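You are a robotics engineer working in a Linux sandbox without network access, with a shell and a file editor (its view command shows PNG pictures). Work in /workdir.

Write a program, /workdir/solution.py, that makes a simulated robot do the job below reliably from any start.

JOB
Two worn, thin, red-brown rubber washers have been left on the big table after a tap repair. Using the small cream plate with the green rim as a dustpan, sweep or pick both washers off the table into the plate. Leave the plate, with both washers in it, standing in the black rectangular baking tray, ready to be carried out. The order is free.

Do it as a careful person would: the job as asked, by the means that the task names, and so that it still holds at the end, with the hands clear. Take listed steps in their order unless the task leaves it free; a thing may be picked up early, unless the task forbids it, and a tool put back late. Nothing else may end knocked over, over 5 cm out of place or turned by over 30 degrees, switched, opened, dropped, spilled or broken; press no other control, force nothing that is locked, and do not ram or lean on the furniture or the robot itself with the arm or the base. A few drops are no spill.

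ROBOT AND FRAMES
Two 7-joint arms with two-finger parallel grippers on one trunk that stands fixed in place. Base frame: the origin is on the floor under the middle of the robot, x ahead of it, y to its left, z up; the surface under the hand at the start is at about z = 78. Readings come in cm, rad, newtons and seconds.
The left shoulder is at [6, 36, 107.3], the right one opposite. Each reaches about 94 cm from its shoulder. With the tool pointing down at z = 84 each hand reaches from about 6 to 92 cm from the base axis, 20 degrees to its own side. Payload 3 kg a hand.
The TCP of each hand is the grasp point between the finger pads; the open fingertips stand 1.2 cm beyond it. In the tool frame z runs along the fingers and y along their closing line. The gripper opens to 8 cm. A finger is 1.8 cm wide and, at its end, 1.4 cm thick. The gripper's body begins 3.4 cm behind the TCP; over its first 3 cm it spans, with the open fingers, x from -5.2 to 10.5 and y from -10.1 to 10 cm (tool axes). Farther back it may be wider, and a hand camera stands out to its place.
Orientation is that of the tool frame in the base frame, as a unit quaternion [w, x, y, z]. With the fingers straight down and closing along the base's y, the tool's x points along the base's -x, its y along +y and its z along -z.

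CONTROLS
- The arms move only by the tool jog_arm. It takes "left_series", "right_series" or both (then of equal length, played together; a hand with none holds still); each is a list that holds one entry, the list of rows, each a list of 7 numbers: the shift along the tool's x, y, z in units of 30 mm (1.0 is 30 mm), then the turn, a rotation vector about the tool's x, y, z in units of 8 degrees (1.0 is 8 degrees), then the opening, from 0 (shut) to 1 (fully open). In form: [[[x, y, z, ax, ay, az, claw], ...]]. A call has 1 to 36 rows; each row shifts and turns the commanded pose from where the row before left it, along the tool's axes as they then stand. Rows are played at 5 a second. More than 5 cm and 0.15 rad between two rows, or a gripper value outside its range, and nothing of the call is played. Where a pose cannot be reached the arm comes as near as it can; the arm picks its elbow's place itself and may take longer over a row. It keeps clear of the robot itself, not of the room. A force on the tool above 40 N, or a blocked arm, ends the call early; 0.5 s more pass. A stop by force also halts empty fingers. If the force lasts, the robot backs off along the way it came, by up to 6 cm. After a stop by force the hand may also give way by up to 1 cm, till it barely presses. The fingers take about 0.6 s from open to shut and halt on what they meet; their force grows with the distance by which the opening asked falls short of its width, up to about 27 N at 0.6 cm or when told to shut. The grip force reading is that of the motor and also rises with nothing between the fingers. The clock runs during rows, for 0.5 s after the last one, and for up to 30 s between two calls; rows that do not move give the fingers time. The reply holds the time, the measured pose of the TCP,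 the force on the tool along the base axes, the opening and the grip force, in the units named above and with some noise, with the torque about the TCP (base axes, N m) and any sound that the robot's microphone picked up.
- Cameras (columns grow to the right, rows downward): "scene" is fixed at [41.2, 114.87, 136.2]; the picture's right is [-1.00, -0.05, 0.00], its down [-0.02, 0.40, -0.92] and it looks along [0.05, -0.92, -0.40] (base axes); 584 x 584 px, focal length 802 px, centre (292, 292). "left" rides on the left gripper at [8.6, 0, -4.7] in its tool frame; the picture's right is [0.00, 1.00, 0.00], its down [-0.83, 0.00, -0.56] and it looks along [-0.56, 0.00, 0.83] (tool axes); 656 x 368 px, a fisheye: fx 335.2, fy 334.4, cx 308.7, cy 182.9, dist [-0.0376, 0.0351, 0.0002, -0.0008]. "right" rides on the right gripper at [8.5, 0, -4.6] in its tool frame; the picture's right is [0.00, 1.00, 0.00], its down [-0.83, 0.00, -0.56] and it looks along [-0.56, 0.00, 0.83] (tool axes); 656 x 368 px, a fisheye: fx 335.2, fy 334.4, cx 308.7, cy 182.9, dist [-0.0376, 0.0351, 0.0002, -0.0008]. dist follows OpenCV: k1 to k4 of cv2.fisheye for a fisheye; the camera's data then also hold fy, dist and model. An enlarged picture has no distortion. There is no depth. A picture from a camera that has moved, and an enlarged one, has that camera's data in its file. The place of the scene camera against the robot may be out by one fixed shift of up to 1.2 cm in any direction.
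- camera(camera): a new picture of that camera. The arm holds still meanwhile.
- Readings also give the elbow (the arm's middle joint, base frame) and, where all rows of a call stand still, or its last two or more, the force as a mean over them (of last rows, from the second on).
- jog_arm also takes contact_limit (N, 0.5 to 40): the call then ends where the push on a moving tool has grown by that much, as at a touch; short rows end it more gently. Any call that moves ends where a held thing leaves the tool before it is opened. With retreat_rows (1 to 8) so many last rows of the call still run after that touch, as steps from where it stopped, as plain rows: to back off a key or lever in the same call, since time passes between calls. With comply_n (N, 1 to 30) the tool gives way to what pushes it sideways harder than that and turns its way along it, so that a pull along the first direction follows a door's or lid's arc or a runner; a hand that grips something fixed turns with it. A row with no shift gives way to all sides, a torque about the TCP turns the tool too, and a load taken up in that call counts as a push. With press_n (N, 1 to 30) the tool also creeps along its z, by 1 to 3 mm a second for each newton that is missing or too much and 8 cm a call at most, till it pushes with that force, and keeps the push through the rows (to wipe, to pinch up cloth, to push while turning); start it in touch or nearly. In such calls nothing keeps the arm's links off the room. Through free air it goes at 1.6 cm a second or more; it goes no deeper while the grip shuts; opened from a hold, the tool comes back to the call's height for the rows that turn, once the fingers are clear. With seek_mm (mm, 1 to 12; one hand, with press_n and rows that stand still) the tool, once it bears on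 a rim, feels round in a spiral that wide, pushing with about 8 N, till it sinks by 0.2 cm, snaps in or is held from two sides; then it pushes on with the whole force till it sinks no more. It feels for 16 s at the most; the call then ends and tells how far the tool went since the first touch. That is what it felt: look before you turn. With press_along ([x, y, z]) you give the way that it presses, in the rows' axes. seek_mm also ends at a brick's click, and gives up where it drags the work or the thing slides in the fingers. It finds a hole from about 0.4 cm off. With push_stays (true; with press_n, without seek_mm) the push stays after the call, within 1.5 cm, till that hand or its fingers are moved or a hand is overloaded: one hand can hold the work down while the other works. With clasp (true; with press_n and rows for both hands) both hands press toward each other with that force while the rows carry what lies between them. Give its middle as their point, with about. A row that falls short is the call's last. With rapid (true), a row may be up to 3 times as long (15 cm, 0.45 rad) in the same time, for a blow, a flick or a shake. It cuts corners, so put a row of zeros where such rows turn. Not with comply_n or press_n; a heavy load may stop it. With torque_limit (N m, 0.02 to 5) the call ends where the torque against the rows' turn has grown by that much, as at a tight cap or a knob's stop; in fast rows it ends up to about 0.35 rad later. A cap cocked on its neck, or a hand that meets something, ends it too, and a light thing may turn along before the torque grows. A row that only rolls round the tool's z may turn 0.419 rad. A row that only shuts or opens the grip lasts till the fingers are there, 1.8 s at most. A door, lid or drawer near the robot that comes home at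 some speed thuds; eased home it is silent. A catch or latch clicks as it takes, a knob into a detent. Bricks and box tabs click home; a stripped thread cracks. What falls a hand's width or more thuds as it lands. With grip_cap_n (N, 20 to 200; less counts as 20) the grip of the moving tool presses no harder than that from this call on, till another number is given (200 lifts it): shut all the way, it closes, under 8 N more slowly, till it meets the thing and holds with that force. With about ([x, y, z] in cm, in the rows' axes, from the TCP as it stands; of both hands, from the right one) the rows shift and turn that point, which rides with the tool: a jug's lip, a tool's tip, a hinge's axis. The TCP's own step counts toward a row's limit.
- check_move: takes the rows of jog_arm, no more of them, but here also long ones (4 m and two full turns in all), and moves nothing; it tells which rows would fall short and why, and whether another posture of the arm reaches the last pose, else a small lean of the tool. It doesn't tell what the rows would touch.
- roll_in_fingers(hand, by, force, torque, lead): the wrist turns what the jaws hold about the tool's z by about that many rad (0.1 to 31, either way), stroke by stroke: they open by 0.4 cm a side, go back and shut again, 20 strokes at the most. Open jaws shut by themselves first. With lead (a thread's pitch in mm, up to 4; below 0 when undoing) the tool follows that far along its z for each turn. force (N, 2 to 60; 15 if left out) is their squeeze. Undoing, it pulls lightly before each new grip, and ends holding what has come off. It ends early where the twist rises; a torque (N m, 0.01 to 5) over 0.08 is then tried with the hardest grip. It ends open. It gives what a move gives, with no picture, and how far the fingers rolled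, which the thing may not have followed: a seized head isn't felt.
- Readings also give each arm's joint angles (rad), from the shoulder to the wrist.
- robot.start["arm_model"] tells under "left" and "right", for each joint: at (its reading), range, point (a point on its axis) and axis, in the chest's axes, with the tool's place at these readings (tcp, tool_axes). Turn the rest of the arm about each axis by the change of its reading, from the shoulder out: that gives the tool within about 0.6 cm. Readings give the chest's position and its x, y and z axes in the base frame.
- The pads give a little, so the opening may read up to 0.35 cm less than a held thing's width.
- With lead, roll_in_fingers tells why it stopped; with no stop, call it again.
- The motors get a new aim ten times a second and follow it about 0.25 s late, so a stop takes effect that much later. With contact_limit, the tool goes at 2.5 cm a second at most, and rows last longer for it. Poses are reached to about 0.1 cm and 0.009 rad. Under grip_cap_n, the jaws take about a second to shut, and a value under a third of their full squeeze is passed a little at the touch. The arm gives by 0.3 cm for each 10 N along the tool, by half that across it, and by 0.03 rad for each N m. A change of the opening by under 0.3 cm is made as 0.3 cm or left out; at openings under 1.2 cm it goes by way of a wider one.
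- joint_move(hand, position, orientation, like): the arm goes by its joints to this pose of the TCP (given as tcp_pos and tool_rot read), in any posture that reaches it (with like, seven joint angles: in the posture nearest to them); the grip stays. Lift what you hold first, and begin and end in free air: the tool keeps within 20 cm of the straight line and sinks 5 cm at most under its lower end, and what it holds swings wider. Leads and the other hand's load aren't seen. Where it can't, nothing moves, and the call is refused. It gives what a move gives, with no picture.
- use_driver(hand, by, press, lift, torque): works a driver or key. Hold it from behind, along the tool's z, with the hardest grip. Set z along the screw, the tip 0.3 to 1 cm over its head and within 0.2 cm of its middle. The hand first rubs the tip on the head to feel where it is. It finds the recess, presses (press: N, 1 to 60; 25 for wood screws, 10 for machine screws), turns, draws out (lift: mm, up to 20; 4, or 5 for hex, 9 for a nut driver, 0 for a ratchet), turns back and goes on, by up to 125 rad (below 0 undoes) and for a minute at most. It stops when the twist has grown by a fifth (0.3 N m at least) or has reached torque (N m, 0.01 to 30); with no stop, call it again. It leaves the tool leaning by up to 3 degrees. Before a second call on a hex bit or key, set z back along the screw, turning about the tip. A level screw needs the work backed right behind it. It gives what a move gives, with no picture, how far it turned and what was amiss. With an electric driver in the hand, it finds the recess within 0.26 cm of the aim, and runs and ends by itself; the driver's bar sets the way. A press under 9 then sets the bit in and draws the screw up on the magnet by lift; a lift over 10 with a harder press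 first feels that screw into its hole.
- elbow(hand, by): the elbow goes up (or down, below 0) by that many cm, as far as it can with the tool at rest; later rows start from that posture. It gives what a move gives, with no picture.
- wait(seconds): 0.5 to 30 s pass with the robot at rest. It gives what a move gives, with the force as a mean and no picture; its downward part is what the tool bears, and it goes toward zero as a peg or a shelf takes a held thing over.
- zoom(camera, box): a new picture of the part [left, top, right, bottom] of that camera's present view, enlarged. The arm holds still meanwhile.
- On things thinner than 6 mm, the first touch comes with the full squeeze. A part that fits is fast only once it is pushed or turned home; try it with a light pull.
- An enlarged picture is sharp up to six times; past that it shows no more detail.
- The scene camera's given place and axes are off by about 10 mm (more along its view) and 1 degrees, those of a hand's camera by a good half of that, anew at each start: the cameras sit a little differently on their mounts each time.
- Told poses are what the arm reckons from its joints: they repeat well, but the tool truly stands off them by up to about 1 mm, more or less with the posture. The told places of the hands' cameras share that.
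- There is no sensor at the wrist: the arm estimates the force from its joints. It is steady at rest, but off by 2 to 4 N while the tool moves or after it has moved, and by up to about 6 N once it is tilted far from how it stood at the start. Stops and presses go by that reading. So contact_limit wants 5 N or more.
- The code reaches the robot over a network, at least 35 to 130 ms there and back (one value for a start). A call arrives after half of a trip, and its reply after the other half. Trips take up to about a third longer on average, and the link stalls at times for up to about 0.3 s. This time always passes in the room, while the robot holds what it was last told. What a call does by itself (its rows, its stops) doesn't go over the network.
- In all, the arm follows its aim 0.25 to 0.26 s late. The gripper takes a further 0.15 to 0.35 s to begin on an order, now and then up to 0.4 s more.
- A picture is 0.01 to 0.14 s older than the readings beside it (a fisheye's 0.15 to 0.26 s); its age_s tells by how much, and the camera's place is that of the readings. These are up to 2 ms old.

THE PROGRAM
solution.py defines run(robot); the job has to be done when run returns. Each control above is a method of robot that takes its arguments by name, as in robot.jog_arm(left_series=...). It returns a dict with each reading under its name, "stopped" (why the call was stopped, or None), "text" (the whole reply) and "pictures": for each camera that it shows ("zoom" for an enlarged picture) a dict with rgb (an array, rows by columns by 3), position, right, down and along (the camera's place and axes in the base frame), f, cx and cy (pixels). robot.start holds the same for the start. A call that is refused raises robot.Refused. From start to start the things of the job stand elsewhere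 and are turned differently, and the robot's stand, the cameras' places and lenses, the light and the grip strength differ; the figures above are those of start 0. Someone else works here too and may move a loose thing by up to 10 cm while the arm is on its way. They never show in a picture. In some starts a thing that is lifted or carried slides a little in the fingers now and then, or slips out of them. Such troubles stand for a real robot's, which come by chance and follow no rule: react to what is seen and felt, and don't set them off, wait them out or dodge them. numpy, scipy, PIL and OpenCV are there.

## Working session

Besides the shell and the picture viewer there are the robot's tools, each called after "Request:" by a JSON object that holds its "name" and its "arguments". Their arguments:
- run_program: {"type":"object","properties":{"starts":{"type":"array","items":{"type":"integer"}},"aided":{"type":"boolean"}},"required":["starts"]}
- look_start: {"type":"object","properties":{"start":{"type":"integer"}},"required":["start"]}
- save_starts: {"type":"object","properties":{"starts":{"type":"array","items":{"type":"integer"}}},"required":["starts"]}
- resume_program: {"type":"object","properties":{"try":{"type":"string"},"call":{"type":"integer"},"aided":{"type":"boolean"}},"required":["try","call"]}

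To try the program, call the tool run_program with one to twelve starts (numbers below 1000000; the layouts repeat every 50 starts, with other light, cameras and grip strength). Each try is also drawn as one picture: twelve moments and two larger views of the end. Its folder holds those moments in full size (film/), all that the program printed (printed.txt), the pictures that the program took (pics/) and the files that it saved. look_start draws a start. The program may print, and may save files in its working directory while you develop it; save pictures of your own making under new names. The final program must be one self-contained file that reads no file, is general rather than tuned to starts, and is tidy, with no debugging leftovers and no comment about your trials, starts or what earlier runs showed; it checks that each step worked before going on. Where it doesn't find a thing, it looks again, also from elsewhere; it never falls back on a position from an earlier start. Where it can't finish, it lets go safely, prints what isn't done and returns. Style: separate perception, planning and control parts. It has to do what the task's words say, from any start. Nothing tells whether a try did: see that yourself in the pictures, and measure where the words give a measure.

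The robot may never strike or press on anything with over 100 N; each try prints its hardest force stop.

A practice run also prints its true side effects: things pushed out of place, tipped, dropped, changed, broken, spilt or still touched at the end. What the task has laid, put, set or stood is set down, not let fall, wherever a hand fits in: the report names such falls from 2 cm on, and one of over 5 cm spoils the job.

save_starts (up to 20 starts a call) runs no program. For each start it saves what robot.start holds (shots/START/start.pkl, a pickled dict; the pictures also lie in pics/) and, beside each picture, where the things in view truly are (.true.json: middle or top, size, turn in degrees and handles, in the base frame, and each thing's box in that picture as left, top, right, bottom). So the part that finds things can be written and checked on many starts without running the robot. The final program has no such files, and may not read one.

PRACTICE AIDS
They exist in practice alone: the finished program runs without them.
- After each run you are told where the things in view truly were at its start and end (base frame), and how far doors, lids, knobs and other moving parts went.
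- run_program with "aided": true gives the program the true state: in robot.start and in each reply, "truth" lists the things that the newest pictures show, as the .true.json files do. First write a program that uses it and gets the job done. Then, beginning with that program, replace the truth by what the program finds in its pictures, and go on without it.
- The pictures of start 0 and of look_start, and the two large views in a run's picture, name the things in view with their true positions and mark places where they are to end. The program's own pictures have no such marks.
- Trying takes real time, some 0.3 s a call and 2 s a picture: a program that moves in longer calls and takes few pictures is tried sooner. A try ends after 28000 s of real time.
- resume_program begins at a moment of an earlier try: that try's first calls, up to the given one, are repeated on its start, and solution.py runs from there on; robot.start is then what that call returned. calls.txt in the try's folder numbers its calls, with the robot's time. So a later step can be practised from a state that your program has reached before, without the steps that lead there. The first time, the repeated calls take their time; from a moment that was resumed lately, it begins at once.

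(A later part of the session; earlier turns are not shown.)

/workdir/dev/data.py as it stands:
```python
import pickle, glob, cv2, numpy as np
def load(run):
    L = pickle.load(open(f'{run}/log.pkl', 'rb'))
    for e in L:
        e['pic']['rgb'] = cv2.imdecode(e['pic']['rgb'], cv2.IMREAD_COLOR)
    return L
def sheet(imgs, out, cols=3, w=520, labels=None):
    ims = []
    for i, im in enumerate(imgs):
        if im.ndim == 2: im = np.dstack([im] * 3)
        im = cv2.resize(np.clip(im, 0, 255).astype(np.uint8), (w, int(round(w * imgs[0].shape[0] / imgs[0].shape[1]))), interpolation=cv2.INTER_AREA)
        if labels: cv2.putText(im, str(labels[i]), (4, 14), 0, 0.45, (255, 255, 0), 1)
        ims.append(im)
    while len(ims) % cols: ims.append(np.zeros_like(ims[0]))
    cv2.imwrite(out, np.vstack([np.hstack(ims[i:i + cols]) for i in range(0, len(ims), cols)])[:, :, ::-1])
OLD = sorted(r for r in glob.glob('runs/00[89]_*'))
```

Request:
{"name": "run_program", "arguments": {"starts": [76,77,78,100,101,102], "aided": true}}

```text
start 76: the program ran to its end; ended at 351 s after 211 calls; force stops 0; side effects: cork was pushed out of place; picture: runs/025_start76/film.png
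truly, at the start (base frame, cm): tap washer middle [59.3, 3.9, 78.1], turned 164.0 degrees; small plate middle [39.5, -23.6, 79.2], turned -127.0 degrees; tap washer middle [43.2, 9.3, 78.1], turned 91.0 degrees; baking tray middle [84.7, 14.7, 79.2], turned -47.0 degrees; cork middle [65.7, -9.1, 79.2], turned 45.0 degrees; empty carboy middle [72.4, -40.0, 103.0], turned 103.0 degrees; disc player plug middle [85.2, 42.1, 81.2], turned 45.0 degrees; glass stopper middle [86.0, -32.5, 84.7], turned 45.0 degrees
truly, at the end (base frame, cm): tap washer middle [89.3, 13.6, 79.0], turned 61.0 degrees; small plate middle [84.9, 14.9, 79.6], turned -161.0 degrees; tap washer middle [87.6, 11.3, 79.0], turned 30.0 degrees; baking tray middle [84.7, 14.7, 79.2], turned -47.0 degrees; disc player plug middle [85.2, 42.1, 81.2], turned 45.0 degrees; wrapped sweet middle [106.3, 1.8, 80.8], turned -147.0 degrees; wrapped sweet middle [102.3, -4.7, 80.8], turned -97.0 degrees; wrapped sweet middle [103.9, -1.2, 79.2], turned -122.0 degrees; wrapped sweet middle [106.4, -3.1, 82.4], turned -143.0 degrees; disc player cord middle [94.0, 50.9, 89.5]; wrapped sweet middle [107.0, -2.7, 80.8], turned -125.0 degrees; wrapped sweet middle [107.4, -2.1, 79.2], turned -134.0 degrees; wrapped sweet middle [110.1, 2.7, 79.2], turned -172.0 degrees; wrapped sweet middle [103.1, -8.5, 79.2], turned -73.0 degrees; wrapped sweet middle [113.9, 2.6, 80.8], turned 162.0 degrees; cork middle [60.3, -17.1, 79.2], turned -147.0 degrees
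hack slip at leg 7 of 16
Setback: the plate slipped out of the fingers.
Done: the plate stands in the tray with both washers in it.

start 77: the program ran to its end; ended at 370 s after 234 calls; force stops 0; side effects: none; picture: runs/025_start77/film.png
truly, at the start (base frame, cm): tap washer middle [57.2, 0.1, 78.1], turned 48.0 degrees; small plate middle [46.7, -22.8, 79.2], turned -78.0 degrees; tap washer middle [43.6, 2.4, 78.1], turned 95.0 degrees; baking tray middle [70.9, 15.8, 79.2], turned 46.0 degrees; cork middle [65.7, -16.2, 79.2], turned 45.0 degrees; empty carboy middle [72.4, -47.0, 103.0], turned 103.0 degrees; disc player plug middle [85.2, 35.0, 81.2], turned 45.0 degrees; glass stopper middle [86.0, -39.6, 84.7], turned 45.0 degrees; disc player cord middle [94.0, 43.8, 89.5]
truly, at the end (base frame, cm): tap washer middle [75.4, 16.8, 79.0], turned 134.0 degrees; small plate middle [70.8, 16.1, 79.6], turned -77.0 degrees; tap washer middle [74.0, 19.4, 79.0], turned 59.0 degrees; baking tray middle [70.9, 15.8, 79.2], turned 46.0 degrees; disc player plug middle [85.2, 35.0, 81.2], turned 45.0 degrees; cork middle [65.7, -16.2, 79.2], turned 45.0 degrees; disc player cord middle [94.0, 43.8, 89.5]
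Setback: stopped in row 19 (left hand): the held thing left the tool; 
hack slip at leg 4 of 13
Setback: the plate slipped out of the fingers.
Done: the plate stands in the tray with both washers in it.

start 78: the program ran to its end; ended at 910 s after 557 calls; force stops 0; side effects: none; picture: runs/025_start78/film.png
truly, at the start (base frame, cm): tap washer middle [65.1, 6.2, 78.1], turned 162.0 degrees; small plate middle [45.7, -4.8, 79.2], turned 98.0 degrees; tap washer middle [64.8, -1.9, 78.1], turned -40.0 degrees; baking tray middle [74.7, 27.5, 79.2], turned -134.0 degrees; cork middle [69.2, -5.6, 79.2], turned 45.0 degrees; empty carboy middle [76.0, -36.4, 103.0], turned 103.0 degrees; disc player plug middle [88.8, 45.6, 81.2], turned 45.0 degrees; glass stopper middle [89.5, -29.0, 84.7], turned 45.0 degrees
truly, at the end (base frame, cm): tap washer middle [63.5, 8.2, 80.3], turned -135.0 degrees; small plate middle [61.6, 9.6, 80.8], turned 102.0 degrees; tap washer middle [61.4, 11.2, 80.6], turned -47.0 degrees; baking tray middle [76.0, 23.2, 79.2], turned -134.0 degrees; cork middle [69.2, -5.6, 79.2], turned 45.0 degrees; key ring with tags middle [38.5, -79.0, 135.8], turned to -0.0 degrees (shut -200.0, open 200.0)
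truly, parts that move: key ring with tags turns from -200 (shut) to 200 (open) degrees: -0 at the start, -0 to -0 on the way, -0 at the end
hack slip at leg 5 of 11
Setback: the plate slipped out of the fingers.
Not done: the plate does not stand in the tray.

start 100: the program ran to its end; ended at 332 s after 204 calls; force stops 0; side effects: none; picture: runs/025_start100/film.png
truly, at the start (base frame, cm): tap washer middle [57.6, 4.8, 78.1], turned -25.0 degrees; small plate middle [37.1, -21.6, 79.2], turned -133.0 degrees; tap washer middle [63.9, -14.4, 78.1], turned 45.0 degrees; baking tray middle [73.0, 16.0, 79.2], turned -53.0 degrees; empty carboy middle [72.4, -40.0, 103.0], turned 103.0 degrees; cork middle [65.7, -9.1, 79.2], turned 45.0 degrees; glass stopper middle [86.0, -32.5, 84.7], turned 45.0 degrees; disc player plug middle [85.2, 42.1, 81.2], turned 45.0 degrees
truly, at the end (base frame, cm): tap washer middle [73.1, 11.0, 79.0], turned 24.0 degrees; small plate middle [72.9, 15.7, 79.6], turned -83.0 degrees; tap washer middle [70.4, 11.8, 79.0], turned 88.0 degrees; baking tray middle [73.0, 16.0, 79.2], turned -53.0 degrees; cork middle [65.7, -9.1, 79.2], turned 45.0 degrees; disc player plug middle [85.2, 42.1, 81.2], turned 45.0 degrees
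hack slip at leg 8 of 15
Setback: the plate has slid in the fingers.
Done: the plate stands in the tray with both washers in it.

start 101: the program ran to its end; ended at 375 s after 228 calls; force stops 0; side effects: none; picture: runs/025_start101/film.png
truly, at the start (base frame, cm): tap washer middle [67.8, 3.9, 78.1], turned -120.0 degrees; small plate middle [48.9, -21.7, 79.2], turned 176.0 degrees; tap washer middle [54.5, -2.6, 78.1], turned -39.0 degrees; baking tray middle [81.1, 13.6, 79.2], turned 136.0 degrees; empty carboy middle [79.5, -40.0, 103.0], turned 103.0 degrees; cork middle [72.8, -9.1, 79.2], turned 45.0 degrees; glass stopper middle [93.0, -32.5, 84.7], turned 45.0 degrees; disc player plug middle [92.3, 42.1, 81.2], turned 45.0 degrees
truly, at the end (base frame, cm): tap washer middle [84.1, 17.3, 79.0], turned -101.0 degrees; small plate middle [81.1, 14.0, 79.6], turned -157.0 degrees; tap washer middle [83.3, 13.2, 79.0], turned -29.0 degrees; baking tray middle [81.1, 13.6, 79.2], turned 136.0 degrees; cork middle [72.8, -9.1, 79.2], turned 45.0 degrees; disc player plug middle [92.3, 42.1, 81.2], turned 45.0 degrees
hack slip at leg 7 of 13
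Setback: the plate slipped out of the fingers.
Done: the plate stands in the tray with both washers in it.

start 102: the program ran to its end; ended at 327 s after 201 calls; force stops 0; side effects: none; picture: runs/025_start102/film.png
truly, at the start (base frame, cm): tap washer middle [62.2, 8.6, 78.1], turned -32.0 degrees; small plate middle [52.2, -19.8, 79.2], turned -54.0 degrees; tap washer middle [47.0, 2.7, 78.1], turned 149.0 degrees; baking tray middle [82.4, 15.8, 79.2], turned 126.0 degrees; cork middle [69.2, -12.7, 79.2], turned 45.0 degrees; empty carboy middle [76.0, -43.5, 103.0], turned 103.0 degrees; disc player plug middle [88.8, 38.5, 81.2], turned 45.0 degrees
truly, at the end (base frame, cm): tap washer middle [85.5, 18.9, 79.0], turned -50.0 degrees; small plate middle [81.0, 17.6, 79.6], turned -27.0 degrees; tap washer middle [84.2, 20.9, 79.0], turned 142.0 degrees; baking tray middle [82.4, 15.8, 79.2], turned 126.0 degrees; disc player plug middle [88.8, 38.5, 81.2], turned 45.0 degrees; cork middle [70.4, -11.7, 79.2], turned 45.0 degrees; disc player cord middle [97.5, 47.3, 89.5]
hack slip at leg 11 of 13
Setback: the plate has slid in the fingers.
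Done: the plate stands in the tray with both washers in it.
```

```bash
cd /workdir; grep -n "hack slip" -A200 runs/025_start78/log.txt | cut -c1-215 | sed -n '12,95p'
```

```text
87-126 look/keep/picture t199 p[51.0, 0.9, 86.7] w0.55 F[-1, -2, -2] q[2.2, -0.9, 0.7, 0.5]  
88-127 carry_plate/fw2/feel_way t201 p[54.0, 3.7, 86.6] w0.55 F[-1, 0, -2] q[2.2, -0.9, 0.6, 0.5] plate(59.2,7.3,84.3)/21 washer(61.0,5.9,83.4)/21 washer(59.3,9.1,83.3)/21 
89-128 keep/picture/settle t202 p[54.0, 3.6, 86.6] w0.55 F[-1, 0, -2] q[2.2, -0.9, 0.6, 0.5] plate(59.2,7.2,84.3)/21 
90-129 look/keep/picture t202 p[54.0, 3.6, 86.6] w0.55 F[-1, 0, -2] q[2.2, -0.9, 0.6, 0.5]  
91-130 carry_plate/fw2/feel_way t204 p[56.9, 6.2, 86.7] w0.55 F[-2, 0, -1] q[2.1, -0.9, 0.6, 0.4] plate(62.0,9.9,84.4)/20 washer(63.9,8.6,83.5)/20 washer(62.1,11.8,83.4)/20 
92-131 move_plate/carry_plate/fw2 t206 p[54.5, 4.4, 86.8] w5.98 F[0, 1, 2] q[2.2, -0.9, 0.6, 0.5] plate(61.7,9.8,80.9)/19 washer(64.0,8.8,80.6)/19 washer(61.8,11.7,80.8)/19 
93-132 move_plate/carry_plate/fw2 t208 p[54.5, 4.4, 89.8] w5.98 F[-1, -1, 0] q[2.2, -0.8, 0.7, 0.4]  
94-133 move_plate/carry_plate/fw2 t210 p[54.5, 4.4, 89.8] w0.0 F[-1, -1, 0] q[2.2, -0.8, 0.7, 0.4]  
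95-135 move_plate/carry_plate/fw2 t214 p[56.9, 6.2, 86.7] w0.0 F[-1, -1, 1] q[2.1, -0.9, 0.6, 0.4]  
96-137 look/keep/picture t215 p[56.9, 6.2, 86.7] w0.0 F[-1, -1, 0] q[2.1, -0.9, 0.6, 0.4]  
97-138 move_plate/put_plate_down/set_opening t216 p[56.9, 6.2, 86.7] w6.5 F[-1, -1, 0] q[2.1, -0.9, 0.6, 0.4]  
98-141 move_plate/put_plate_down/move t222 p[56.9, 6.2, 90.6] w6.5 F[-1, -1, -1] q[2.1, -0.8, 0.7, 0.4]  
99->> Setback: the plate slipped out of the fingers.
100-142 recover/move t223 p[56.9, 6.2, 93.0] w6.5 F[-1, 0, 0] q[2.1, -0.8, 0.7, 0.3]  
101-143 look_from/travel/set_opening t224 p[56.9, 6.2, 93.0] w7.99 F[-1, 0, 0] q[2.1, -0.8, 0.7, 0.3]  
102-145 look_from/travel/move t228 p[62.2, 25.8, 114.0] w7.99 F[-2, 2, 1] q[1.9, 0.0, 1.3, -0.0]  
103-147 look/keep/picture t229 p[62.1, 25.7, 114.0] w7.99 F[0, 0, 1] q[1.9, 0.0, 1.3, -0.0]  
104-148 look_from/travel/move t232 p[54.7, 12.6, 102.0] w7.99 F[0, 2, 3] q[2.2, 0.0, 0.9, -0.0]  
105-150 look/keep/picture t233 p[54.7, 12.6, 102.0] w7.99 F[0, 1, 3] q[2.2, 0.0, 0.9, -0.0]  
106-151 drag_plate/travel/set_opening t234 p[54.7, 12.6, 102.0] w0.0 F[0, 2, 3] q[2.2, 0.0, 0.9, -0.0]  
107-153 drag_plate/travel/move t238 p[59.7, 8.0, 93.0] w0.0 F[-1, 1, 2] q[2.0, 0.1, 0.8, -0.6]  
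108-154 drag_plate/travel/move t240 p[59.7, 8.0, 83.7] w0.0 F[0, 1, 2] q[2.0, 0.1, 0.6, -0.6]  
109-156 do_next_part/drag_plate/feel_down t243 p[59.6, 8.0, 81.2] w0.0 F[-1, 1, 2] q[2.0, 0.1, 0.6, -0.6]  
110-158 do_next_part/drag_plate/feel_down t246 p[59.6, 8.0, 81.0] w0.0 F[-1, 2, 4] q[2.0, 0.1, 0.6, -0.6] plate(61.7,9.8,80.8)/19 washer(63.9,8.7,80.5)/19 washer(61.8,11.6,80.8)/19 !! stopped in row 6 (left hand): t
111-159 do_next_part/drag_plate/move t246 p[59.6, 8.0, 81.1] w0.0 F[-1, 2, 3] q[2.0, 0.1, 0.6, -0.6] plate(61.7,9.8,80.9)/19 
112-160 do_next_part/drag_plate/move t253 p[50.6, 0.4, 81.2] w0.0 F[-1, 2, 1] q[2.1, 0.1, 0.5, -0.4]  
113-161 do_next_part/drag_plate/move t257 p[51.2, 0.9, 85.1] w0.0 F[-1, 1, 2] q[2.1, 0.1, 0.6, -0.4]  
114-162 look_from/travel/move t259 p[51.3, 0.9, 93.0] w0.0 F[-2, 1, 0] q[2.1, 0.0, 0.8, -0.4]  
115-163 look_from/travel/set_opening t260 p[51.3, 0.9, 93.0] w7.97 F[-1, 1, 0] q[2.1, 0.0, 0.8, -0.4]  
116-165 look_from/travel/move t265 p[62.1, 25.5, 114.1] w7.97 F[0, 1, 1] q[1.8, 0.0, 1.3, -0.0]  
117-167 look/keep/picture t266 p[62.2, 25.4, 114.1] w7.97 F[0, 1, 0] q[1.8, 0.0, 1.3, -0.0]  
118-168 look_from/travel/move t269 p[65.5, 35.0, 114.0] w7.97 F[-2, 0, 1] q[1.8, 0.0, 1.3, -0.9]  
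119-170 look/keep/picture t270 p[65.5, 35.0, 114.0] w7.97 F[-1, -1, 1] q[1.8, 0.0, 1.3, -0.9]  
120-171 look_from/travel/move t274 p[47.1, 6.7, 101.9] w7.97 F[-1, 2, 2] q[2.3, -0.0, 0.9, 0.0]  
121-173 look/keep/picture t275 p[47.1, 6.6, 101.9] w7.97 F[-1, 2, 2] q[2.3, -0.0, 0.9, 0.0]  
122-174 look_from/travel/move t277 p[56.1, 16.6, 102.0] w7.97 F[-1, 0, 1] q[2.2, 0.0, 0.9, -0.6]  
123-176 look/keep/picture t278 p[56.1, 16.5, 102.0] w7.97 F[-1, 0, 1] q[2.2, 0.0, 0.9, -0.6]  
124-177 drag_plate/travel/set_opening t280 p[56.1, 16.5, 102.0] w0.0 F[-1, 0, 1] q[2.2, 0.0, 0.9, -0.6]  
125-179 drag_plate/travel/move t283 p[59.5, 8.0, 92.9] w0.0 F[-1, 2, 3] q[2.0, 0.1, 0.8, -0.6]  
126-180 drag_plate/travel/move t285 p[59.6, 8.1, 83.6] w0.0 F[-2, 0, 2] q[2.0, 0.1, 0.6, -0.6]  
127-182 do_next_part/drag_plate/feel_down t288 p[59.6, 8.1, 81.1] w0.0 F[-4, 2, 3] q[2.0, 0.1, 0.6, -0.6]  
128-184 do_next_part/drag_plate/feel_down t291 p[59.6, 8.1, 81.0] w0.0 F[-2, 2, 4] q[2.0, 0.1, 0.6, -0.6] plate(61.7,9.8,80.8)/19 washer(63.9,8.7,80.5)/19 washer(61.8,11.6,80.7)/19 !! stopped in row 6 (left hand): t
129-185 do_next_part/drag_plate/move t292 p[59.6, 8.1, 81.1] w0.0 F[-1, 2, 3] q[2.0, 0.1, 0.6, -0.6] plate(61.7,9.7,80.9)/19 washer(63.9,8.7,80.5)/19 washer(61.8,11.6,80.8)/19 
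130-186 do_next_part/drag_plate/move t298 p[50.5, 0.5, 81.1] w0.0 F[0, 1, 1] q[2.1, 0.1, 0.5, -0.4]  
131-187 do_next_part/drag_plate/move t302 p[51.1, 1.1, 85.1] w0.0 F[-1, 2, 0] q[2.1, 0.1, 0.6, -0.4]  
132-188 look_from/travel/move t304 p[51.1, 1.1, 93.0] w0.0 F[-2, 1, 1] q[2.1, 0.0, 0.8, -0.4]  
133-189 look_from/travel/set_opening t305 p[51.1, 1.1, 93.0] w7.99 F[-1, 2, 1] q[2.1, 0.0, 0.8, -0.4]  
134-191 look_from/travel/move t310 p[62.0, 25.6, 114.0] w7.99 F[-2, -1, 0] q[1.9, 0.0, 1.3, -0.0]  
135-193 look/keep/picture t311 p[62.0, 25.5, 114.0] w7.99 F[-1, -1, 0] q[1.9, 0.0, 1.3, -0.0]  
136-194 look_from/travel/move t314 p[65.5, 35.0, 114.1] w7.99 F[-2, 0, 0] q[1.8, 0.0, 1.3, -0.9]  
137-196 look/keep/picture t315 p[65.5, 34.9, 114.1] w7.99 F[-2, 0, 0] q[1.8, 0.0, 1.3, -0.9]  
138-197 look_from/travel/move t318 p[49.9, 8.0, 119.9] w7.99 F[-1, 2, 1] q[1.6, 0.2, 1.8, 0.5]  
139-199 look/keep/picture t319 p[49.9, 8.1, 119.9] w7.99 F[-1, 2, 1] q[1.6, 0.2, 1.8, 0.5]  
140-200 look_from/travel/move t322 p[49.7, 14.2, 114.1] w7.99 F[-1, 1, 2] q[2.1, -0.1, 1.2, 0.0]  
141-202 look/keep/picture t323 p[49.7, 14.2, 114.1] w7.99 F[-1, 1, 2] q[2.1, -0.1, 1.2, 0.0]  
142-203 look_from/travel/move t326 p[65.7, 34.9, 114.0] w7.99 F[-2, 1, 1] q[1.7, 0.1, 1.3, -0.9]  
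143-205 look/keep/picture t327 p[65.7, 34.8, 114.0] w7.99 F[-2, 1, 2] q[1.7, 0.1, 1.3, -0.9]  
144-206 look_from/travel/move t331 p[47.0, 6.6, 102.0] w7.99 F[-1, 3, 2] q[2.3, -0.0, 0.9, 0.0]  
145-208 look/keep/picture t332 p[47.0, 6.6, 102.0] w7.99 F[-1, 3, 2] q[2.3, -0.0, 0.9, 0.0]  
146-209 look_from/travel/move t334 p[56.2, 16.6, 102.0] w7.99 F[-1, -1, 1] q[2.2, 0.0, 0.9, -0.6]  
147-211 look/keep/picture t335 p[56.1, 16.6, 102.0] w7.99 F[0, 0, 1] q[2.2, 0.0, 0.9, -0.6]  
148-212 drag_plate/travel/set_opening t337 p[56.1, 16.6, 102.0] w0.0 F[0, 0, 1] q[2.2, 0.0, 0.9, -0.6]  
149-214 drag_plate/travel/move t340 p[59.9, 7.6, 92.9] w0.0 F[0, 2, 2] q[2.0, 0.1, 0.8, -0.6]  
150-215 drag_plate/travel/move t342 p[60.0, 7.6, 83.8] w0.0 F[-2, 2, 2] q[2.0, 0.2, 0.6, -0.7]  
151-217 do_next_part/drag_plate/feel_down t345 p[60.0, 7.7, 81.2] w0.0 F[-3, 0, 4] q[2.0, 0.2, 0.6, -0.7]  
152-219 do_next_part/drag_plate/feel_down t348 p[60.0, 7.7, 81.0] w0.0 F[-2, -1, 4] q[2.0, 0.2, 0.6, -0.7] plate(61.7,9.7,80.8)/19 washer(63.8,8.6,80.5)/19 washer(61.7,11.5,80.7)/19 !! stopped in row 7 (left hand): 
153-220 do_next_part/drag_plate/move t349 p[59.9, 7.7, 81.0] w0.0 F[-2, 0, 1] q[2.0, 0.2, 0.6, -0.7] plate(61.7,9.7,80.9)/19 
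154-221 do_next_part/drag_plate/move t356 p[52.5, -1.3, 81.0] w0.0 F[-1, 2, 1] q[2.0, 0.2, 0.6, -0.5]  
155-222 do_next_part/drag_plate/move t359 p[52.9, -0.7, 85.1] w0.0 F[-1, 1, 0] q[2.0, 0.2, 0.6, -0.4]  
156-223 look_from/travel/move t362 p[52.9, -0.6, 93.0] w0.0 F[-2, 2, 0] q[2.0, 0.1, 0.8, -0.4]  
157-224 look_from/travel/set_opening t363 p[52.9, -0.6, 93.0] w7.97 F[-2, 2, 1] q[2.0, 0.1, 0.8, -0.4]  
158-226 look_from/travel/move t368 p[62.1, 25.7, 113.9] w7.97 F[-2, 1, 1] q[1.9, 0.0, 1.3, -0.0]  
159-228 look/keep/picture t369 p[62.1, 25.7, 113.9] w7.97 F[-2, 1, 1] q[1.9, 0.0, 1.3, -0.0]  
160-229 look_from/travel/move t372 p[48.5, 5.2, 102.0] w7.97 F[-2, 2, 2] q[2.2, -0.0, 0.9, -0.0]  
161-231 look/keep/picture t373 p[48.5, 5.3, 102.0] w7.97 F[-2, 2, 2] q[2.2, -0.0, 0.9, -0.0]  
162-232 look_from/travel/move t375 p[56.2, 16.6, 102.0] w7.97 F[-1, 0, 2] q[2.2, 0.0, 0.9, -0.6]  
163-234 look/keep/picture t376 p[56.2, 16.6, 102.0] w7.97 F[-1, 0, 2] q[2.2, 0.0, 0.9, -0.6]  
164-235 drag_plate/travel/set_opening t378 p[56.2, 16.6, 102.0] w0.0 F[-1, 0, 2] q[2.2, 0.0, 0.9, -0.6]  
165-237 drag_plate/travel/move t380 p[59.9, 7.6, 93.0] w0.0 F[-1, 2, 3] q[2.0, 0.1, 0.8, -0.6]  
166-238 drag_plate/travel/move t383 p[60.0, 7.6, 83.8] w0.0 F[-1, 2, 2] q[2.0, 0.2, 0.6, -0.6]  
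167-240 do_next_part/drag_plate/feel_down t386 p[60.0, 7.5, 81.3] w0.0 F[-3, 0, 2] q[2.0, 0.2, 0.6, -0.7]  
168-242 do_next_part/drag_plate/feel_down t389 p[60.0, 7.5, 81.0] w0.0 F[-1, 1, 2] q[2.0, 0.2, 0.6, -0.7] plate(61.7,9.7,80.8)/19 !! stopped in row 7 (left hand): the force on the tool changed by as much as was aske
169-243 do_next_part/drag_plate/move t390 p[60.0, 7.5, 81.0] w0.0 F[0, 1, 1] q[2.0, 0.2, 0.6, -0.7]  
170-244 do_next_part/drag_plate/move t396 p[52.5, -1.4, 81.1] w0.0 F[0, 2, 2] q[2.0, 0.2, 0.6, -0.4]  
```

```bash
cd /workdir; grep -n "hack slip" -A200 runs/025_start76/log.txt | cut -c1-215 | sed -n '12,62p'
```

```text
86-124 look/keep/picture t215 p[42.2, -11.9, 86.7] w0.46 F[-2, 2, -4] q[2.2, -1.4, 0.2, 0.2]  
87-125 carry_plate/fw2/feel_way t218 p[44.3, -8.9, 86.7] w0.46 F[-2, 0, -2] q[2.2, -1.4, 0.2, 0.3] plate(50.1,-11.1,84.4)/20 washer(51.9,-9.4,83.4)/20 washer(50.9,-12.5,83.3)/20 
88-126 keep/picture/settle t219 p[44.3, -8.9, 86.7] w0.46 F[-2, 1, -2] q[2.2, -1.4, 0.2, 0.3] plate(50.1,-11.1,84.3)/20 washer(51.9,-9.4,83.3)/20 washer(50.9,-12.5,83.3)/20 
89-127 look/keep/picture t219 p[44.3, -8.9, 86.7] w0.46 F[-2, 1, -2] q[2.2, -1.4, 0.2, 0.3]  
90-128 carry_plate/fw2/feel_way t221 p[46.7, -6.0, 86.7] w0.46 F[-1, 0, -4] q[2.2, -1.4, 0.2, 0.3] plate(52.5,-7.8,84.3)/21 washer(54.3,-6.0,83.3)/21 washer(53.5,-9.2,83.3)/21 
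91-129 keep/picture/settle t222 p[46.7, -6.0, 86.7] w0.46 F[-1, 0, -4] q[2.2, -1.4, 0.2, 0.3] plate(52.5,-7.9,84.3)/21 
92-130 look/keep/picture t222 p[46.7, -6.0, 86.7] w0.46 F[-1, 0, -4] q[2.2, -1.4, 0.2, 0.3]  
93-131 carry_plate/fw2/feel_way t224 p[49.2, -3.3, 86.7] w0.46 F[0, 1, -5] q[2.2, -1.4, 0.2, 0.3] plate(55.2,-4.8,84.4)/20 washer(56.8,-2.9,83.4)/20 washer(56.2,-6.1,83.3)/20 
94-133 look/keep/picture t225 p[49.2, -3.3, 86.7] w0.46 F[0, 1, -5] q[2.2, -1.4, 0.2, 0.3]  
95-134 carry_plate/fw2/feel_way t228 p[52.0, -0.8, 86.7] w0.46 F[-2, 1, -3] q[2.2, -1.4, 0.2, 0.3] plate(58.0,-2.0,84.3)/20 washer(59.6,0.0,83.4)/20 washer(59.1,-3.2,83.3)/20 
96-135 move_plate/carry_plate/fw2 t230 p[49.0, -0.4, 86.7] w6.03 F[0, 2, 0] q[2.3, -1.5, 0.2, 0.4] plate(57.8,-1.5,79.2)/0 washer(61.7,0.5,78.6)/0 washer(61.6,-3.3,78.6)/0 cork(60.3,-17.1,79.2)/90 
97-136 move_plate/carry_plate/fw2 t232 p[49.0, -0.3, 89.7] w6.03 F[1, 1, 0] q[2.3, -1.3, 0.2, 0.2]  
98-137 move_plate/carry_plate/fw2 t233 p[49.0, -0.3, 89.6] w0.0 F[1, 1, 0] q[2.3, -1.3, 0.2, 0.2]  
99-139 move_plate/carry_plate/fw2 t237 p[52.0, -0.8, 86.7] w0.0 F[0, -1, 0] q[2.2, -1.4, 0.2, 0.3]  
100-141 look/keep/picture t238 p[52.0, -0.8, 86.7] w0.0 F[0, -1, 0] q[2.2, -1.4, 0.2, 0.3]  
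101-142 move_plate/put_plate_down/set_opening t240 p[52.0, -0.8, 86.7] w6.46 F[0, -1, 0] q[2.2, -1.4, 0.2, 0.3]  
102-145 move_plate/put_plate_down/move t246 p[51.9, -0.8, 90.6] w6.46 F[-1, 0, 0] q[2.3, -1.2, 0.2, 0.1]  
103->> Setback: the plate slipped out of the fingers.
104-146 recover/move t247 p[52.0, -0.8, 92.9] w6.46 F[1, 2, 0] q[2.3, -1.1, 0.2, -0.0]  
105-147 look_from/travel/set_opening t248 p[52.0, -0.8, 92.9] w7.95 F[1, 2, 0] q[2.3, -1.1, 0.2, -0.0]  
106-149 look_from/travel/move t253 p[71.3, 18.4, 113.9] w7.95 F[0, 0, 0] q[1.4, 0.1, 1.4, -0.0]  
107-151 look/keep/picture t254 p[71.3, 18.4, 113.9] w7.95 F[1, 0, 0] q[1.4, 0.1, 1.4, -0.0]  
108-152 look_from/travel/move t258 p[51.5, 2.5, 102.0] w7.95 F[1, 1, 0] q[2.1, 0.0, 1.0, 0.0]  
109-154 look/keep/picture t259 p[51.6, 2.5, 102.0] w7.95 F[0, 2, 0] q[2.1, 0.0, 1.0, 0.0]  
110-155 reach_for_plate/<genexpr>/can_follow t259 p[51.6, 2.5, 102.0] w7.95 F[0, 2, 0] q[2.1, 0.0, 1.0, 0.0]  !!  | every row is in reach
111-156 reach_for_plate/travel/set_opening t261 p[51.6, 2.5, 102.0] w6.46 F[0, 2, 0] q[2.1, 0.0, 1.0, 0.0]  
112-158 reach_for_plate/travel/move t264 p[54.9, -7.9, 93.1] w6.46 F[0, 1, 0] q[1.8, -0.1, 0.9, 0.3]  
113-159 reach_for_plate/travel/move t267 p[54.8, -7.9, 82.9] w6.46 F[1, 0, 1] q[1.8, -0.1, 0.7, 0.4]  
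114-161 look/keep/picture t268 p[54.8, -7.9, 82.9] w6.46 F[1, 0, 1] q[1.8, -0.1, 0.7, 0.4]  
115-162 move_plate/hook_plate/move t269 p[54.8, -7.7, 82.8] w6.46 F[0, -1, 0] q[1.8, -0.1, 0.7, 0.4]  
116-164 move_plate/hook_plate/feel_down t272 p[54.8, -7.8, 80.2] w6.46 F[-1, 2, 0] q[1.8, -0.1, 0.7, 0.4]  
117-166 move_plate/hook_plate/feel_down t276 p[54.8, -7.7, 79.6] w6.45 F[0, 3, 1] q[1.8, -0.1, 0.7, 0.4]  !! stopped in row 12 (left hand): the force on the tool changed by as much as was asked; the 
118-167 move_plate/hook_plate/move t278 p[55.4, -6.6, 79.6] w6.53 F[-4, -3, 2] q[1.8, -0.1, 0.7, 0.3] plate(57.8,-1.3,79.2)/0 washer(61.8,0.7,78.7)/0 washer(61.7,-3.1,78.7)/0 
119-168 move_plate/hook_plate/move_while_opening t281 p[55.5, -6.4, 79.9] w3.44 F[0, -1, 1] q[1.8, -0.1, 0.7, 0.4] plate(58.4,-0.1,79.4)/2 washer(62.3,1.9,78.7)/2 washer(62.3,-1.8,78.8)/2 
120-169 move_plate/hook_plate/set_opening t286 p[55.6, -6.4, 80.3] w2.48 F[-1, -1, 6] q[1.8, -0.1, 0.7, 0.4] plate(58.5,0.1,79.5)/4 washer(62.4,2.3,78.7)/4 washer(62.5,-1.5,79.0)/4 
121-170 hook_plate/set_opening/settle t288 p[55.6, -6.4, 80.3] w2.48 F[-1, -1, 6] q[1.8, -0.1, 0.7, 0.4] washer(62.4,2.3,78.7)/4 washer(62.5,-1.4,79.0)/4 
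122-171 do_next_part/move_plate/move t294 p[56.1, -5.2, 83.1] w0.56 F[-1, 0, -2] q[1.6, -0.4, 1.0, 0.6] plate(58.6,0.5,80.9)/19 washer(62.4,2.4,79.1)/19 washer(62.5,-1.1,80.2)/19 
123-172 move_plate/carry_plate/feel_way t296 p[56.1, -5.2, 86.6] w0.54 F[0, -1, -5] q[1.6, -0.4, 1.1, 0.6] plate(58.6,0.5,84.2)/21 washer(62.4,2.4,82.4)/21 washer(62.5,-1.1,83.5)/21 
124-174 look/keep/picture t297 p[56.1, -5.2, 86.6] w0.54 F[0, -1, -5] q[1.6, -0.4, 1.1, 0.6]  
125-175 move_plate/carry_plate/feel_way t299 p[58.0, -1.7, 86.8] w0.54 F[0, 0, -4] q[1.7, -0.5, 1.0, 0.5] plate(61.2,3.7,84.4)/20 washer(65.1,5.2,82.6)/20 washer(64.9,1.6,83.8)/20 
126-177 look/keep/picture t300 p[58.0, -1.7, 86.8] w0.54 F[0, 0, -4] q[1.7, -0.5, 1.0, 0.5]  
127-178 move_plate/carry_plate/feel_way t303 p[60.2, 1.6, 86.7] w0.54 F[-2, 1, -5] q[1.8, -0.6, 0.8, 0.4] plate(63.9,6.6,84.3)/20 washer(68.0,7.7,82.5)/20 washer(67.4,4.2,83.7)/20 
128-179 keep/picture/settle t304 p[60.2, 1.6, 86.7] w0.54 F[-2, 1, -5] q[1.8, -0.6, 0.8, 0.4] plate(63.9,6.7,84.3)/20 
129-180 look/keep/picture t304 p[60.2, 1.6, 86.7] w0.54 F[-2, 1, -5] q[1.8, -0.6, 0.8, 0.4]  
130-181 move_plate/carry_plate/feel_way t306 p[62.7, 4.6, 86.7] w0.54 F[-1, 1, -5] q[1.9, -0.6, 0.7, 0.3] plate(66.9,9.2,84.3)/21 washer(71.1,9.8,82.5)/21 washer(70.1,6.4,83.6)/21 
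131-182 keep/picture/settle t307 p[62.7, 4.6, 86.7] w0.54 F[0, 2, -5] q[1.9, -0.6, 0.7, 0.3] washer(71.1,9.8,82.5)/21 washer(70.1,6.4,83.7)/21 
132-183 look/keep/picture t307 p[62.7, 4.6, 86.7] w0.54 F[0, 2, -5] q[1.9, -0.6, 0.7, 0.3]  
133-184 move_plate/carry_plate/feel_way t309 p[65.4, 7.2, 86.7] w0.54 F[-1, 1, -2] q[1.9, -0.7, 0.6, 0.2] plate(70.0,11.3,84.3)/20 washer(74.2,11.5,82.5)/20 washer(72.9,8.2,83.6)/20 
134-185 keep/picture/settle t310 p[65.4, 7.2, 86.7] w0.54 F[-1, 1, -2] q[1.9, -0.7, 0.6, 0.2] washer(74.2,11.5,82.5)/20 washer(72.9,8.2,83.7)/20 
135-186 look/keep/picture t310 p[65.4, 7.2, 86.7] w0.54 F[-1, 1, -2] q[1.9, -0.7, 0.6, 0.2]  
136-187 move_plate/carry_plate/feel_way t313 p[68.4, 9.3, 86.7] w0.54 F[-1, 2, -4] q[1.9, -0.7, 0.5, 0.1] plate(73.6,12.9,84.4)/20 washer(77.8,12.6,82.5)/20 washer(76.1,9.5,83.7)/20 
```

```bash
cd /workdir; python dev/brief.py 025; grep -n "tray(" runs/025_start78/log.txt | cut -c1-260; grep -n "hack slip" -A200 runs/025_start102/log.txt | grep -v "look/\|settle" | cut -c1-235 | sed -n '10,40p'
```

```text
025_start76 hack slip at leg 7 of 16; 135:cork moved 9.7 in move_plate; SB:the plate slipped out of the fingers.; Done: the plate stands in the tray with both was
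025_start77 !80:fetch_washer:the held thing left the tool; th; SB:r19 the held thing left the tool; the command; hack slip at leg 4 of 13; SB:the plate slipped out of the fingers.; Done: the plate stands in the tray with both was
025_start78 69:tray moved 4.5 in reach_for_washer; hack slip at leg 5 of 11; SB:the plate slipped out of the fingers.; Not done: the plate does not stand in the tray.
025_start100 hack slip at leg 8 of 15; SB:the plate has slid in the fingers.; Done: the plate stands in the tray with both was
025_start101 hack slip at leg 7 of 13; SB:the plate slipped out of the fingers.; Done: the plate stands in the tray with both was
025_start102 hack slip at leg 11 of 13; 126:cork moved 1.6 in move_plate; SB:the plate has slid in the fingers.; Done: the plate stands in the tray with both was
1:1 move t5 p[61.7, 29.4, 106.2] w7.99 F[0, 2, 0] q[2.0, -0.0, 1.1, 0.1] plate(45.7,-4.8,79.2)/0 tray(74.7,27.5,79.2)/0 washer(65.1,6.2,78.1)/0 washer(64.8,-1.9,78.1)/0 cork(69.2,-5.6,79.2)/90 carboy(76.0,-36.4,103.0)/0 
45:69 reach_for_washer/travel/move t108 p[65.0, 6.0, 82.5] w4.18 F[0, 3, 2] q[1.8, -0.3, 0.7, -1.2] tray(76.0,23.2,79.2)/0 
94->> Setback: the plate has slid in the fingers.
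95-130 recover/move t220 p[49.6, -10.1, 92.9] w6.47 F[-1, 0, -2] q[1.9, -0.4, 0.8, -0.5]  
96-131 look_from/travel/set_opening t221 p[49.6, -10.0, 92.8] w7.96 F[-1, 0, -2] q[1.9, -0.4, 0.8, -0.5]  
97-133 look_from/travel/move t226 p[68.9, 19.3, 114.0] w7.96 F[0, 0, -2] q[1.5, -0.1, 1.3, 0.0]  
99-136 look_from/travel/move t230 p[51.2, -5.0, 101.8] w7.96 F[-1, 3, 0] q[1.9, -0.1, 1.0, 0.1]  
101-139 reach_for_plate/<genexpr>/can_follow t232 p[51.2, -5.0, 101.8] w7.96 F[-1, 3, 0] q[1.9, -0.1, 1.0, 0.1]  !!  | every row is in reach
102-140 reach_for_plate/travel/set_opening t233 p[51.2, -5.0, 101.8] w6.47 F[-1, 3, 0] q[1.9, -0.1, 1.0, 0.1]  
103-142 reach_for_plate/travel/move t236 p[60.0, -3.7, 93.0] w6.47 F[-1, 1, 1] q[1.7, -0.1, 0.9, 0.3]  
104-143 reach_for_plate/travel/move t239 p[60.0, -3.7, 82.8] w6.47 F[-1, 1, 0] q[1.7, -0.1, 0.7, 0.3]  
106-146 move_plate/hook_plate/move t240 p[60.0, -3.9, 82.8] w6.47 F[-1, 2, -1] q[1.7, -0.1, 0.7, 0.3]  
107-148 move_plate/hook_plate/feel_down t244 p[60.0, -3.9, 80.3] w6.47 F[0, 1, 1] q[1.7, -0.2, 0.7, 0.3]  
108-150 move_plate/hook_plate/feel_down t248 p[60.0, -3.9, 79.5] w6.47 F[0, 1, 0] q[1.7, -0.2, 0.7, 0.3]  !! stopped in row 13 (left hand): the force on the tool changed by as much as was asked; the 
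109-151 move_plate/hook_plate/move t250 p[59.6, -5.0, 79.6] w6.53 F[0, 8, 3] q[1.7, -0.2, 0.7, 0.3]  
110-152 move_plate/hook_plate/move_while_opening t253 p[59.6, -5.2, 79.8] w3.44 F[-1, 2, -1] q[1.7, -0.1, 0.7, 0.3] plate(57.0,-11.6,79.3)/2 washer(61.6,-12.4,78.8)/2 washer(61.4,-10.0,78.9)/2 
111-153 move_plate/hook_plate/set_opening t258 p[59.6, -5.3, 80.2] w2.37 F[1, 2, 6] q[1.7, -0.1, 0.7, 0.3] plate(57.0,-11.9,79.5)/4 washer(61.6,-12.8,79.0)/4 washer(61.3,-10.4,79.2)/4 
112-155 do_next_part/move_plate/move t265 p[59.0, -6.4, 83.2] w0.48 F[-1, 1, -4] q[1.8, 0.2, 0.6, -0.1] plate(56.6,-12.2,80.9)/20 washer(61.2,-13.0,80.7)/20 washer(61.0,-10.7,81.4)/20 
113-156 move_plate/carry_plate/feel_way t267 p[59.0, -6.4, 86.7] w0.48 F[-1, 2, -6] q[1.8, 0.2, 0.7, -0.1] plate(56.7,-12.1,84.3)/20 washer(61.3,-13.0,84.1)/20 washer(61.1,-10.7,84.9)/20 
116-159 move_plate/carry_plate/feel_way t271 p[60.2, -2.7, 86.7] w0.48 F[-1, 1, -4] q[1.8, 0.3, 0.7, -0.1] plate(58.2,-8.5,84.3)/21 washer(62.8,-9.1,84.1)/21 washer(62.4,-6.8,84.9)/21 
119-162 move_plate/carry_plate/feel_way t274 p[61.4, 1.1, 86.6] w0.48 F[-2, 2, -4] q[1.9, 0.3, 0.6, -0.1] plate(59.7,-4.8,84.3)/21 washer(64.3,-5.2,84.0)/21 washer(63.9,-3.0,84.8)/21 
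122-165 move_plate/carry_plate/feel_way t277 p[62.9, 4.6, 86.7] w0.48 F[-2, 1, -4] q[1.9, 0.3, 0.6, -0.1] plate(61.4,-1.4,84.3)/20 washer(66.1,-1.6,84.1)/20 washer(65.5,0.6,84.9)/20 
125-168 move_plate/carry_plate/feel_way t281 p[64.7, 7.9, 86.6] w0.48 F[-1, 1, -4] q[1.9, 0.3, 0.7, -0.2] plate(63.5,1.9,84.2)/21 washer(68.2,1.9,84.0)/21 washer(67.5,4.1,84.8)/21 
128-171 move_plate/carry_plate/feel_way t284 p[66.6, 11.0, 86.7] w0.48 F[-1, 2, -4] q[1.9, 0.3, 0.7, -0.2] plate(65.7,4.9,84.3)/21 washer(70.4,5.2,84.1)/21 washer(69.6,7.4,84.9)/21 
131-174 move_plate/carry_plate/feel_way t287 p[68.9, 13.8, 86.6] w0.48 F[-1, 1, -4] q[1.8, 0.3, 0.7, -0.2] plate(68.4,7.6,84.3)/21 washer(73.0,8.2,84.1)/21 washer(72.1,10.3,84.8)/21 
134-177 move_plate/carry_plate/feel_way t290 p[71.6, 16.5, 86.6] w0.48 F[0, 1, -4] q[1.7, 0.3, 0.7, -0.1] plate(71.3,10.3,84.2)/20 washer(75.9,11.1,84.0)/20 washer(74.9,13.1,84.7)/20 
137-180 move_plate/carry_plate/feel_way t293 p[74.3, 18.7, 86.7] w0.48 F[-1, 1, -3] q[1.6, 0.3, 0.8, -0.1] plate(74.3,12.5,84.3)/21 washer(78.9,13.5,84.0)/21 washer(77.8,15.5,84.8)/21 
140-183 move_plate/carry_plate/feel_way t296 p[77.3, 21.0, 86.6] w0.48 F[-2, 2, -4] q[1.5, 0.3, 0.8, -0.1] plate(77.6,14.8,84.3)/21 washer(82.1,16.1,84.0)/21 washer(81.0,18.0,84.8)/21 
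143-186 move_plate/carry_plate/feel_way t300 p[80.4, 23.0, 86.6] w0.48 F[-2, 0, -3] q[1.4, 0.3, 0.8, -0.1] plate(81.0,16.9,84.2)/21 washer(85.5,18.4,84.0)/21 washer(84.2,20.2,84.8)/21 
146-189 move_plate/put_plate_down/move t304 p[80.4, 23.5, 83.0] w0.59 F[-1, 0, 2] q[1.4, 0.2, 0.8, -0.0] plate(81.1,17.2,81.0)/17 washer(85.5,18.7,80.7)/17 washer(84.2,20.6,81.4)/17 
147-190 move_plate/put_plate_down/move_while_opening t310 p[80.2, 24.6, 80.4] w6.53 F[-1, 0, 0] q[1.3, -0.0, 0.9, 0.3] plate(81.0,17.6,79.6)/0 washer(85.5,18.9,79.0)/0 washer(84.2,20.9,79.0)/0 
148-192 move_plate/put_plate_down/move t315 p[80.2, 24.6, 84.4] w6.53 F[-2, 1, -2] q[1.3, -0.0, 0.9, 0.3]  
149-193 look_from/travel/move t318 p[80.2, 24.6, 93.0] w6.53 F[-2, 1, -2] q[1.3, -0.0, 1.1, 0.3]  
```

```bash
cd /workdir; cat dev/show.py; cat dev/ed.py; python dev/show.py 3 025_start78:145-180
```

```text
import sys; sys.path.insert(0,'dev')
from data import *
ims=[];lab=[]
for a in sys.argv[2:]:
    r,ns=a.split(':'); L=load('runs/'+r)
    for e in L:
        if (ns[0].isdigit() and any(int(x.split('-')[0])<=e['n']<=int(x.split('-')[-1]) for x in ns.split(','))) or e['tag']==ns:
            ims.append(e['pic']['rgb']); lab.append(f"{r} {e['n']} {e['tag']}")
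sheet(ims,'dev/t.png',int(sys.argv[1]),1560//int(sys.argv[1]),lab)
def sub(f,a,b):
    f='/workdir/src/'+f
    s=open(f).read(); assert s.count(a)==1,(f,a,s.count(a)); open(f,'w').write(s.replace(a,b))
```

```bash
cd /workdir; grep -n "hack slip" -A16 runs/025_start102/log.txt | grep -v "look/" | cut -c1-255
```

```text
77:>> hack slip at leg 11 of 13
78-113 carry_plate/fw2/feel_way t190 p[47.9, -19.8, 86.6] w0.46 F[0, 0, -3] q[1.8, -1.0, 0.6, 0.2] plate(54.1,-20.0,84.3)/21 washer(55.3,-21.5,83.3)/21 washer(55.1,-17.8,83.4)/21 
79-114 keep/picture/settle t192 p[47.9, -19.8, 86.6] w0.46 F[0, 0, -3] q[1.8, -1.0, 0.6, 0.2] plate(54.1,-20.1,84.3)/21 washer(55.3,-21.5,83.2)/21 washer(55.1,-17.8,83.4)/21 
81-116 carry_plate/fw2/feel_way t194 p[49.2, -15.9, 86.7] w0.46 F[0, -1, -2] q[1.9, -1.0, 0.5, 0.2] plate(55.4,-16.1,84.4)/21 washer(56.5,-17.5,83.3)/21 washer(56.3,-13.8,83.4)/21 
82-117 keep/picture/settle t195 p[49.2, -15.9, 86.7] w0.46 F[0, -1, -2] q[1.9, -1.0, 0.5, 0.2] plate(55.4,-16.1,84.3)/21 
84-119 carry_plate/fw2/feel_way t197 p[50.5, -12.0, 86.8] w0.46 F[0, 0, -2] q[2.0, -1.0, 0.5, 0.2] plate(56.6,-12.1,84.4)/21 washer(57.8,-13.5,83.4)/21 washer(57.5,-9.9,83.5)/21 
85-120 keep/picture/settle t198 p[50.4, -12.1, 86.8] w0.46 F[0, 0, -2] q[2.0, -1.0, 0.5, 0.2] plate(56.6,-12.2,84.4)/21 
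87-122 carry_plate/fw2/feel_way t201 p[51.8, -8.4, 86.9] w0.53 F[-2, -2, 3] q[2.0, -1.1, 0.4, 0.2] plate(58.0,-8.6,82.3)/33 washer(61.6,-9.6,79.4)/32 washer(61.4,-7.2,79.5)/33 
88-123 keep/picture/settle t202 p[51.8, -8.4, 86.8] w0.53 F[-2, -2, 3] q[2.0, -1.1, 0.4, 0.2] plate(58.0,-8.6,82.3)/32 washer(61.6,-9.6,79.4)/32 washer(61.4,-7.2,79.5)/32 
90-125 carry_plate/fw2/feel_way t203 p[51.2, -10.1, 86.8] w0.55 F[0, 3, 1] q[2.0, -1.1, 0.5, 0.2] plate(57.4,-10.3,82.3)/32 washer(61.0,-11.2,79.4)/32 washer(60.8,-8.8,79.5)/32 
91-126 move_plate/put_plate_down/move t206 p[50.8, -10.1, 82.5] w1.15 F[1, 0, 7] q[2.0, -1.0, 0.4, 0.2] plate(58.0,-10.3,80.3)/13 washer(62.3,-11.3,78.8)/13 washer(62.2,-8.9,78.8)/13 cork(70.4,-11.7,79.2)/90 
92-127 move_plate/put_plate_down/move_while_opening t213 p[49.6, -10.0, 79.8] w6.47 F[0, 2, 0] q[1.9, -0.5, 0.6, -0.4] plate(57.4,-10.3,79.2)/0 washer(62.0,-11.2,78.6)/0 washer(61.8,-8.8,78.6)/0 
93-129 move_plate/put_plate_down/move t217 p[49.6, -10.1, 83.8] w6.47 F[-1, 0, -2] q[1.9, -0.5, 0.7, -0.4]  
```

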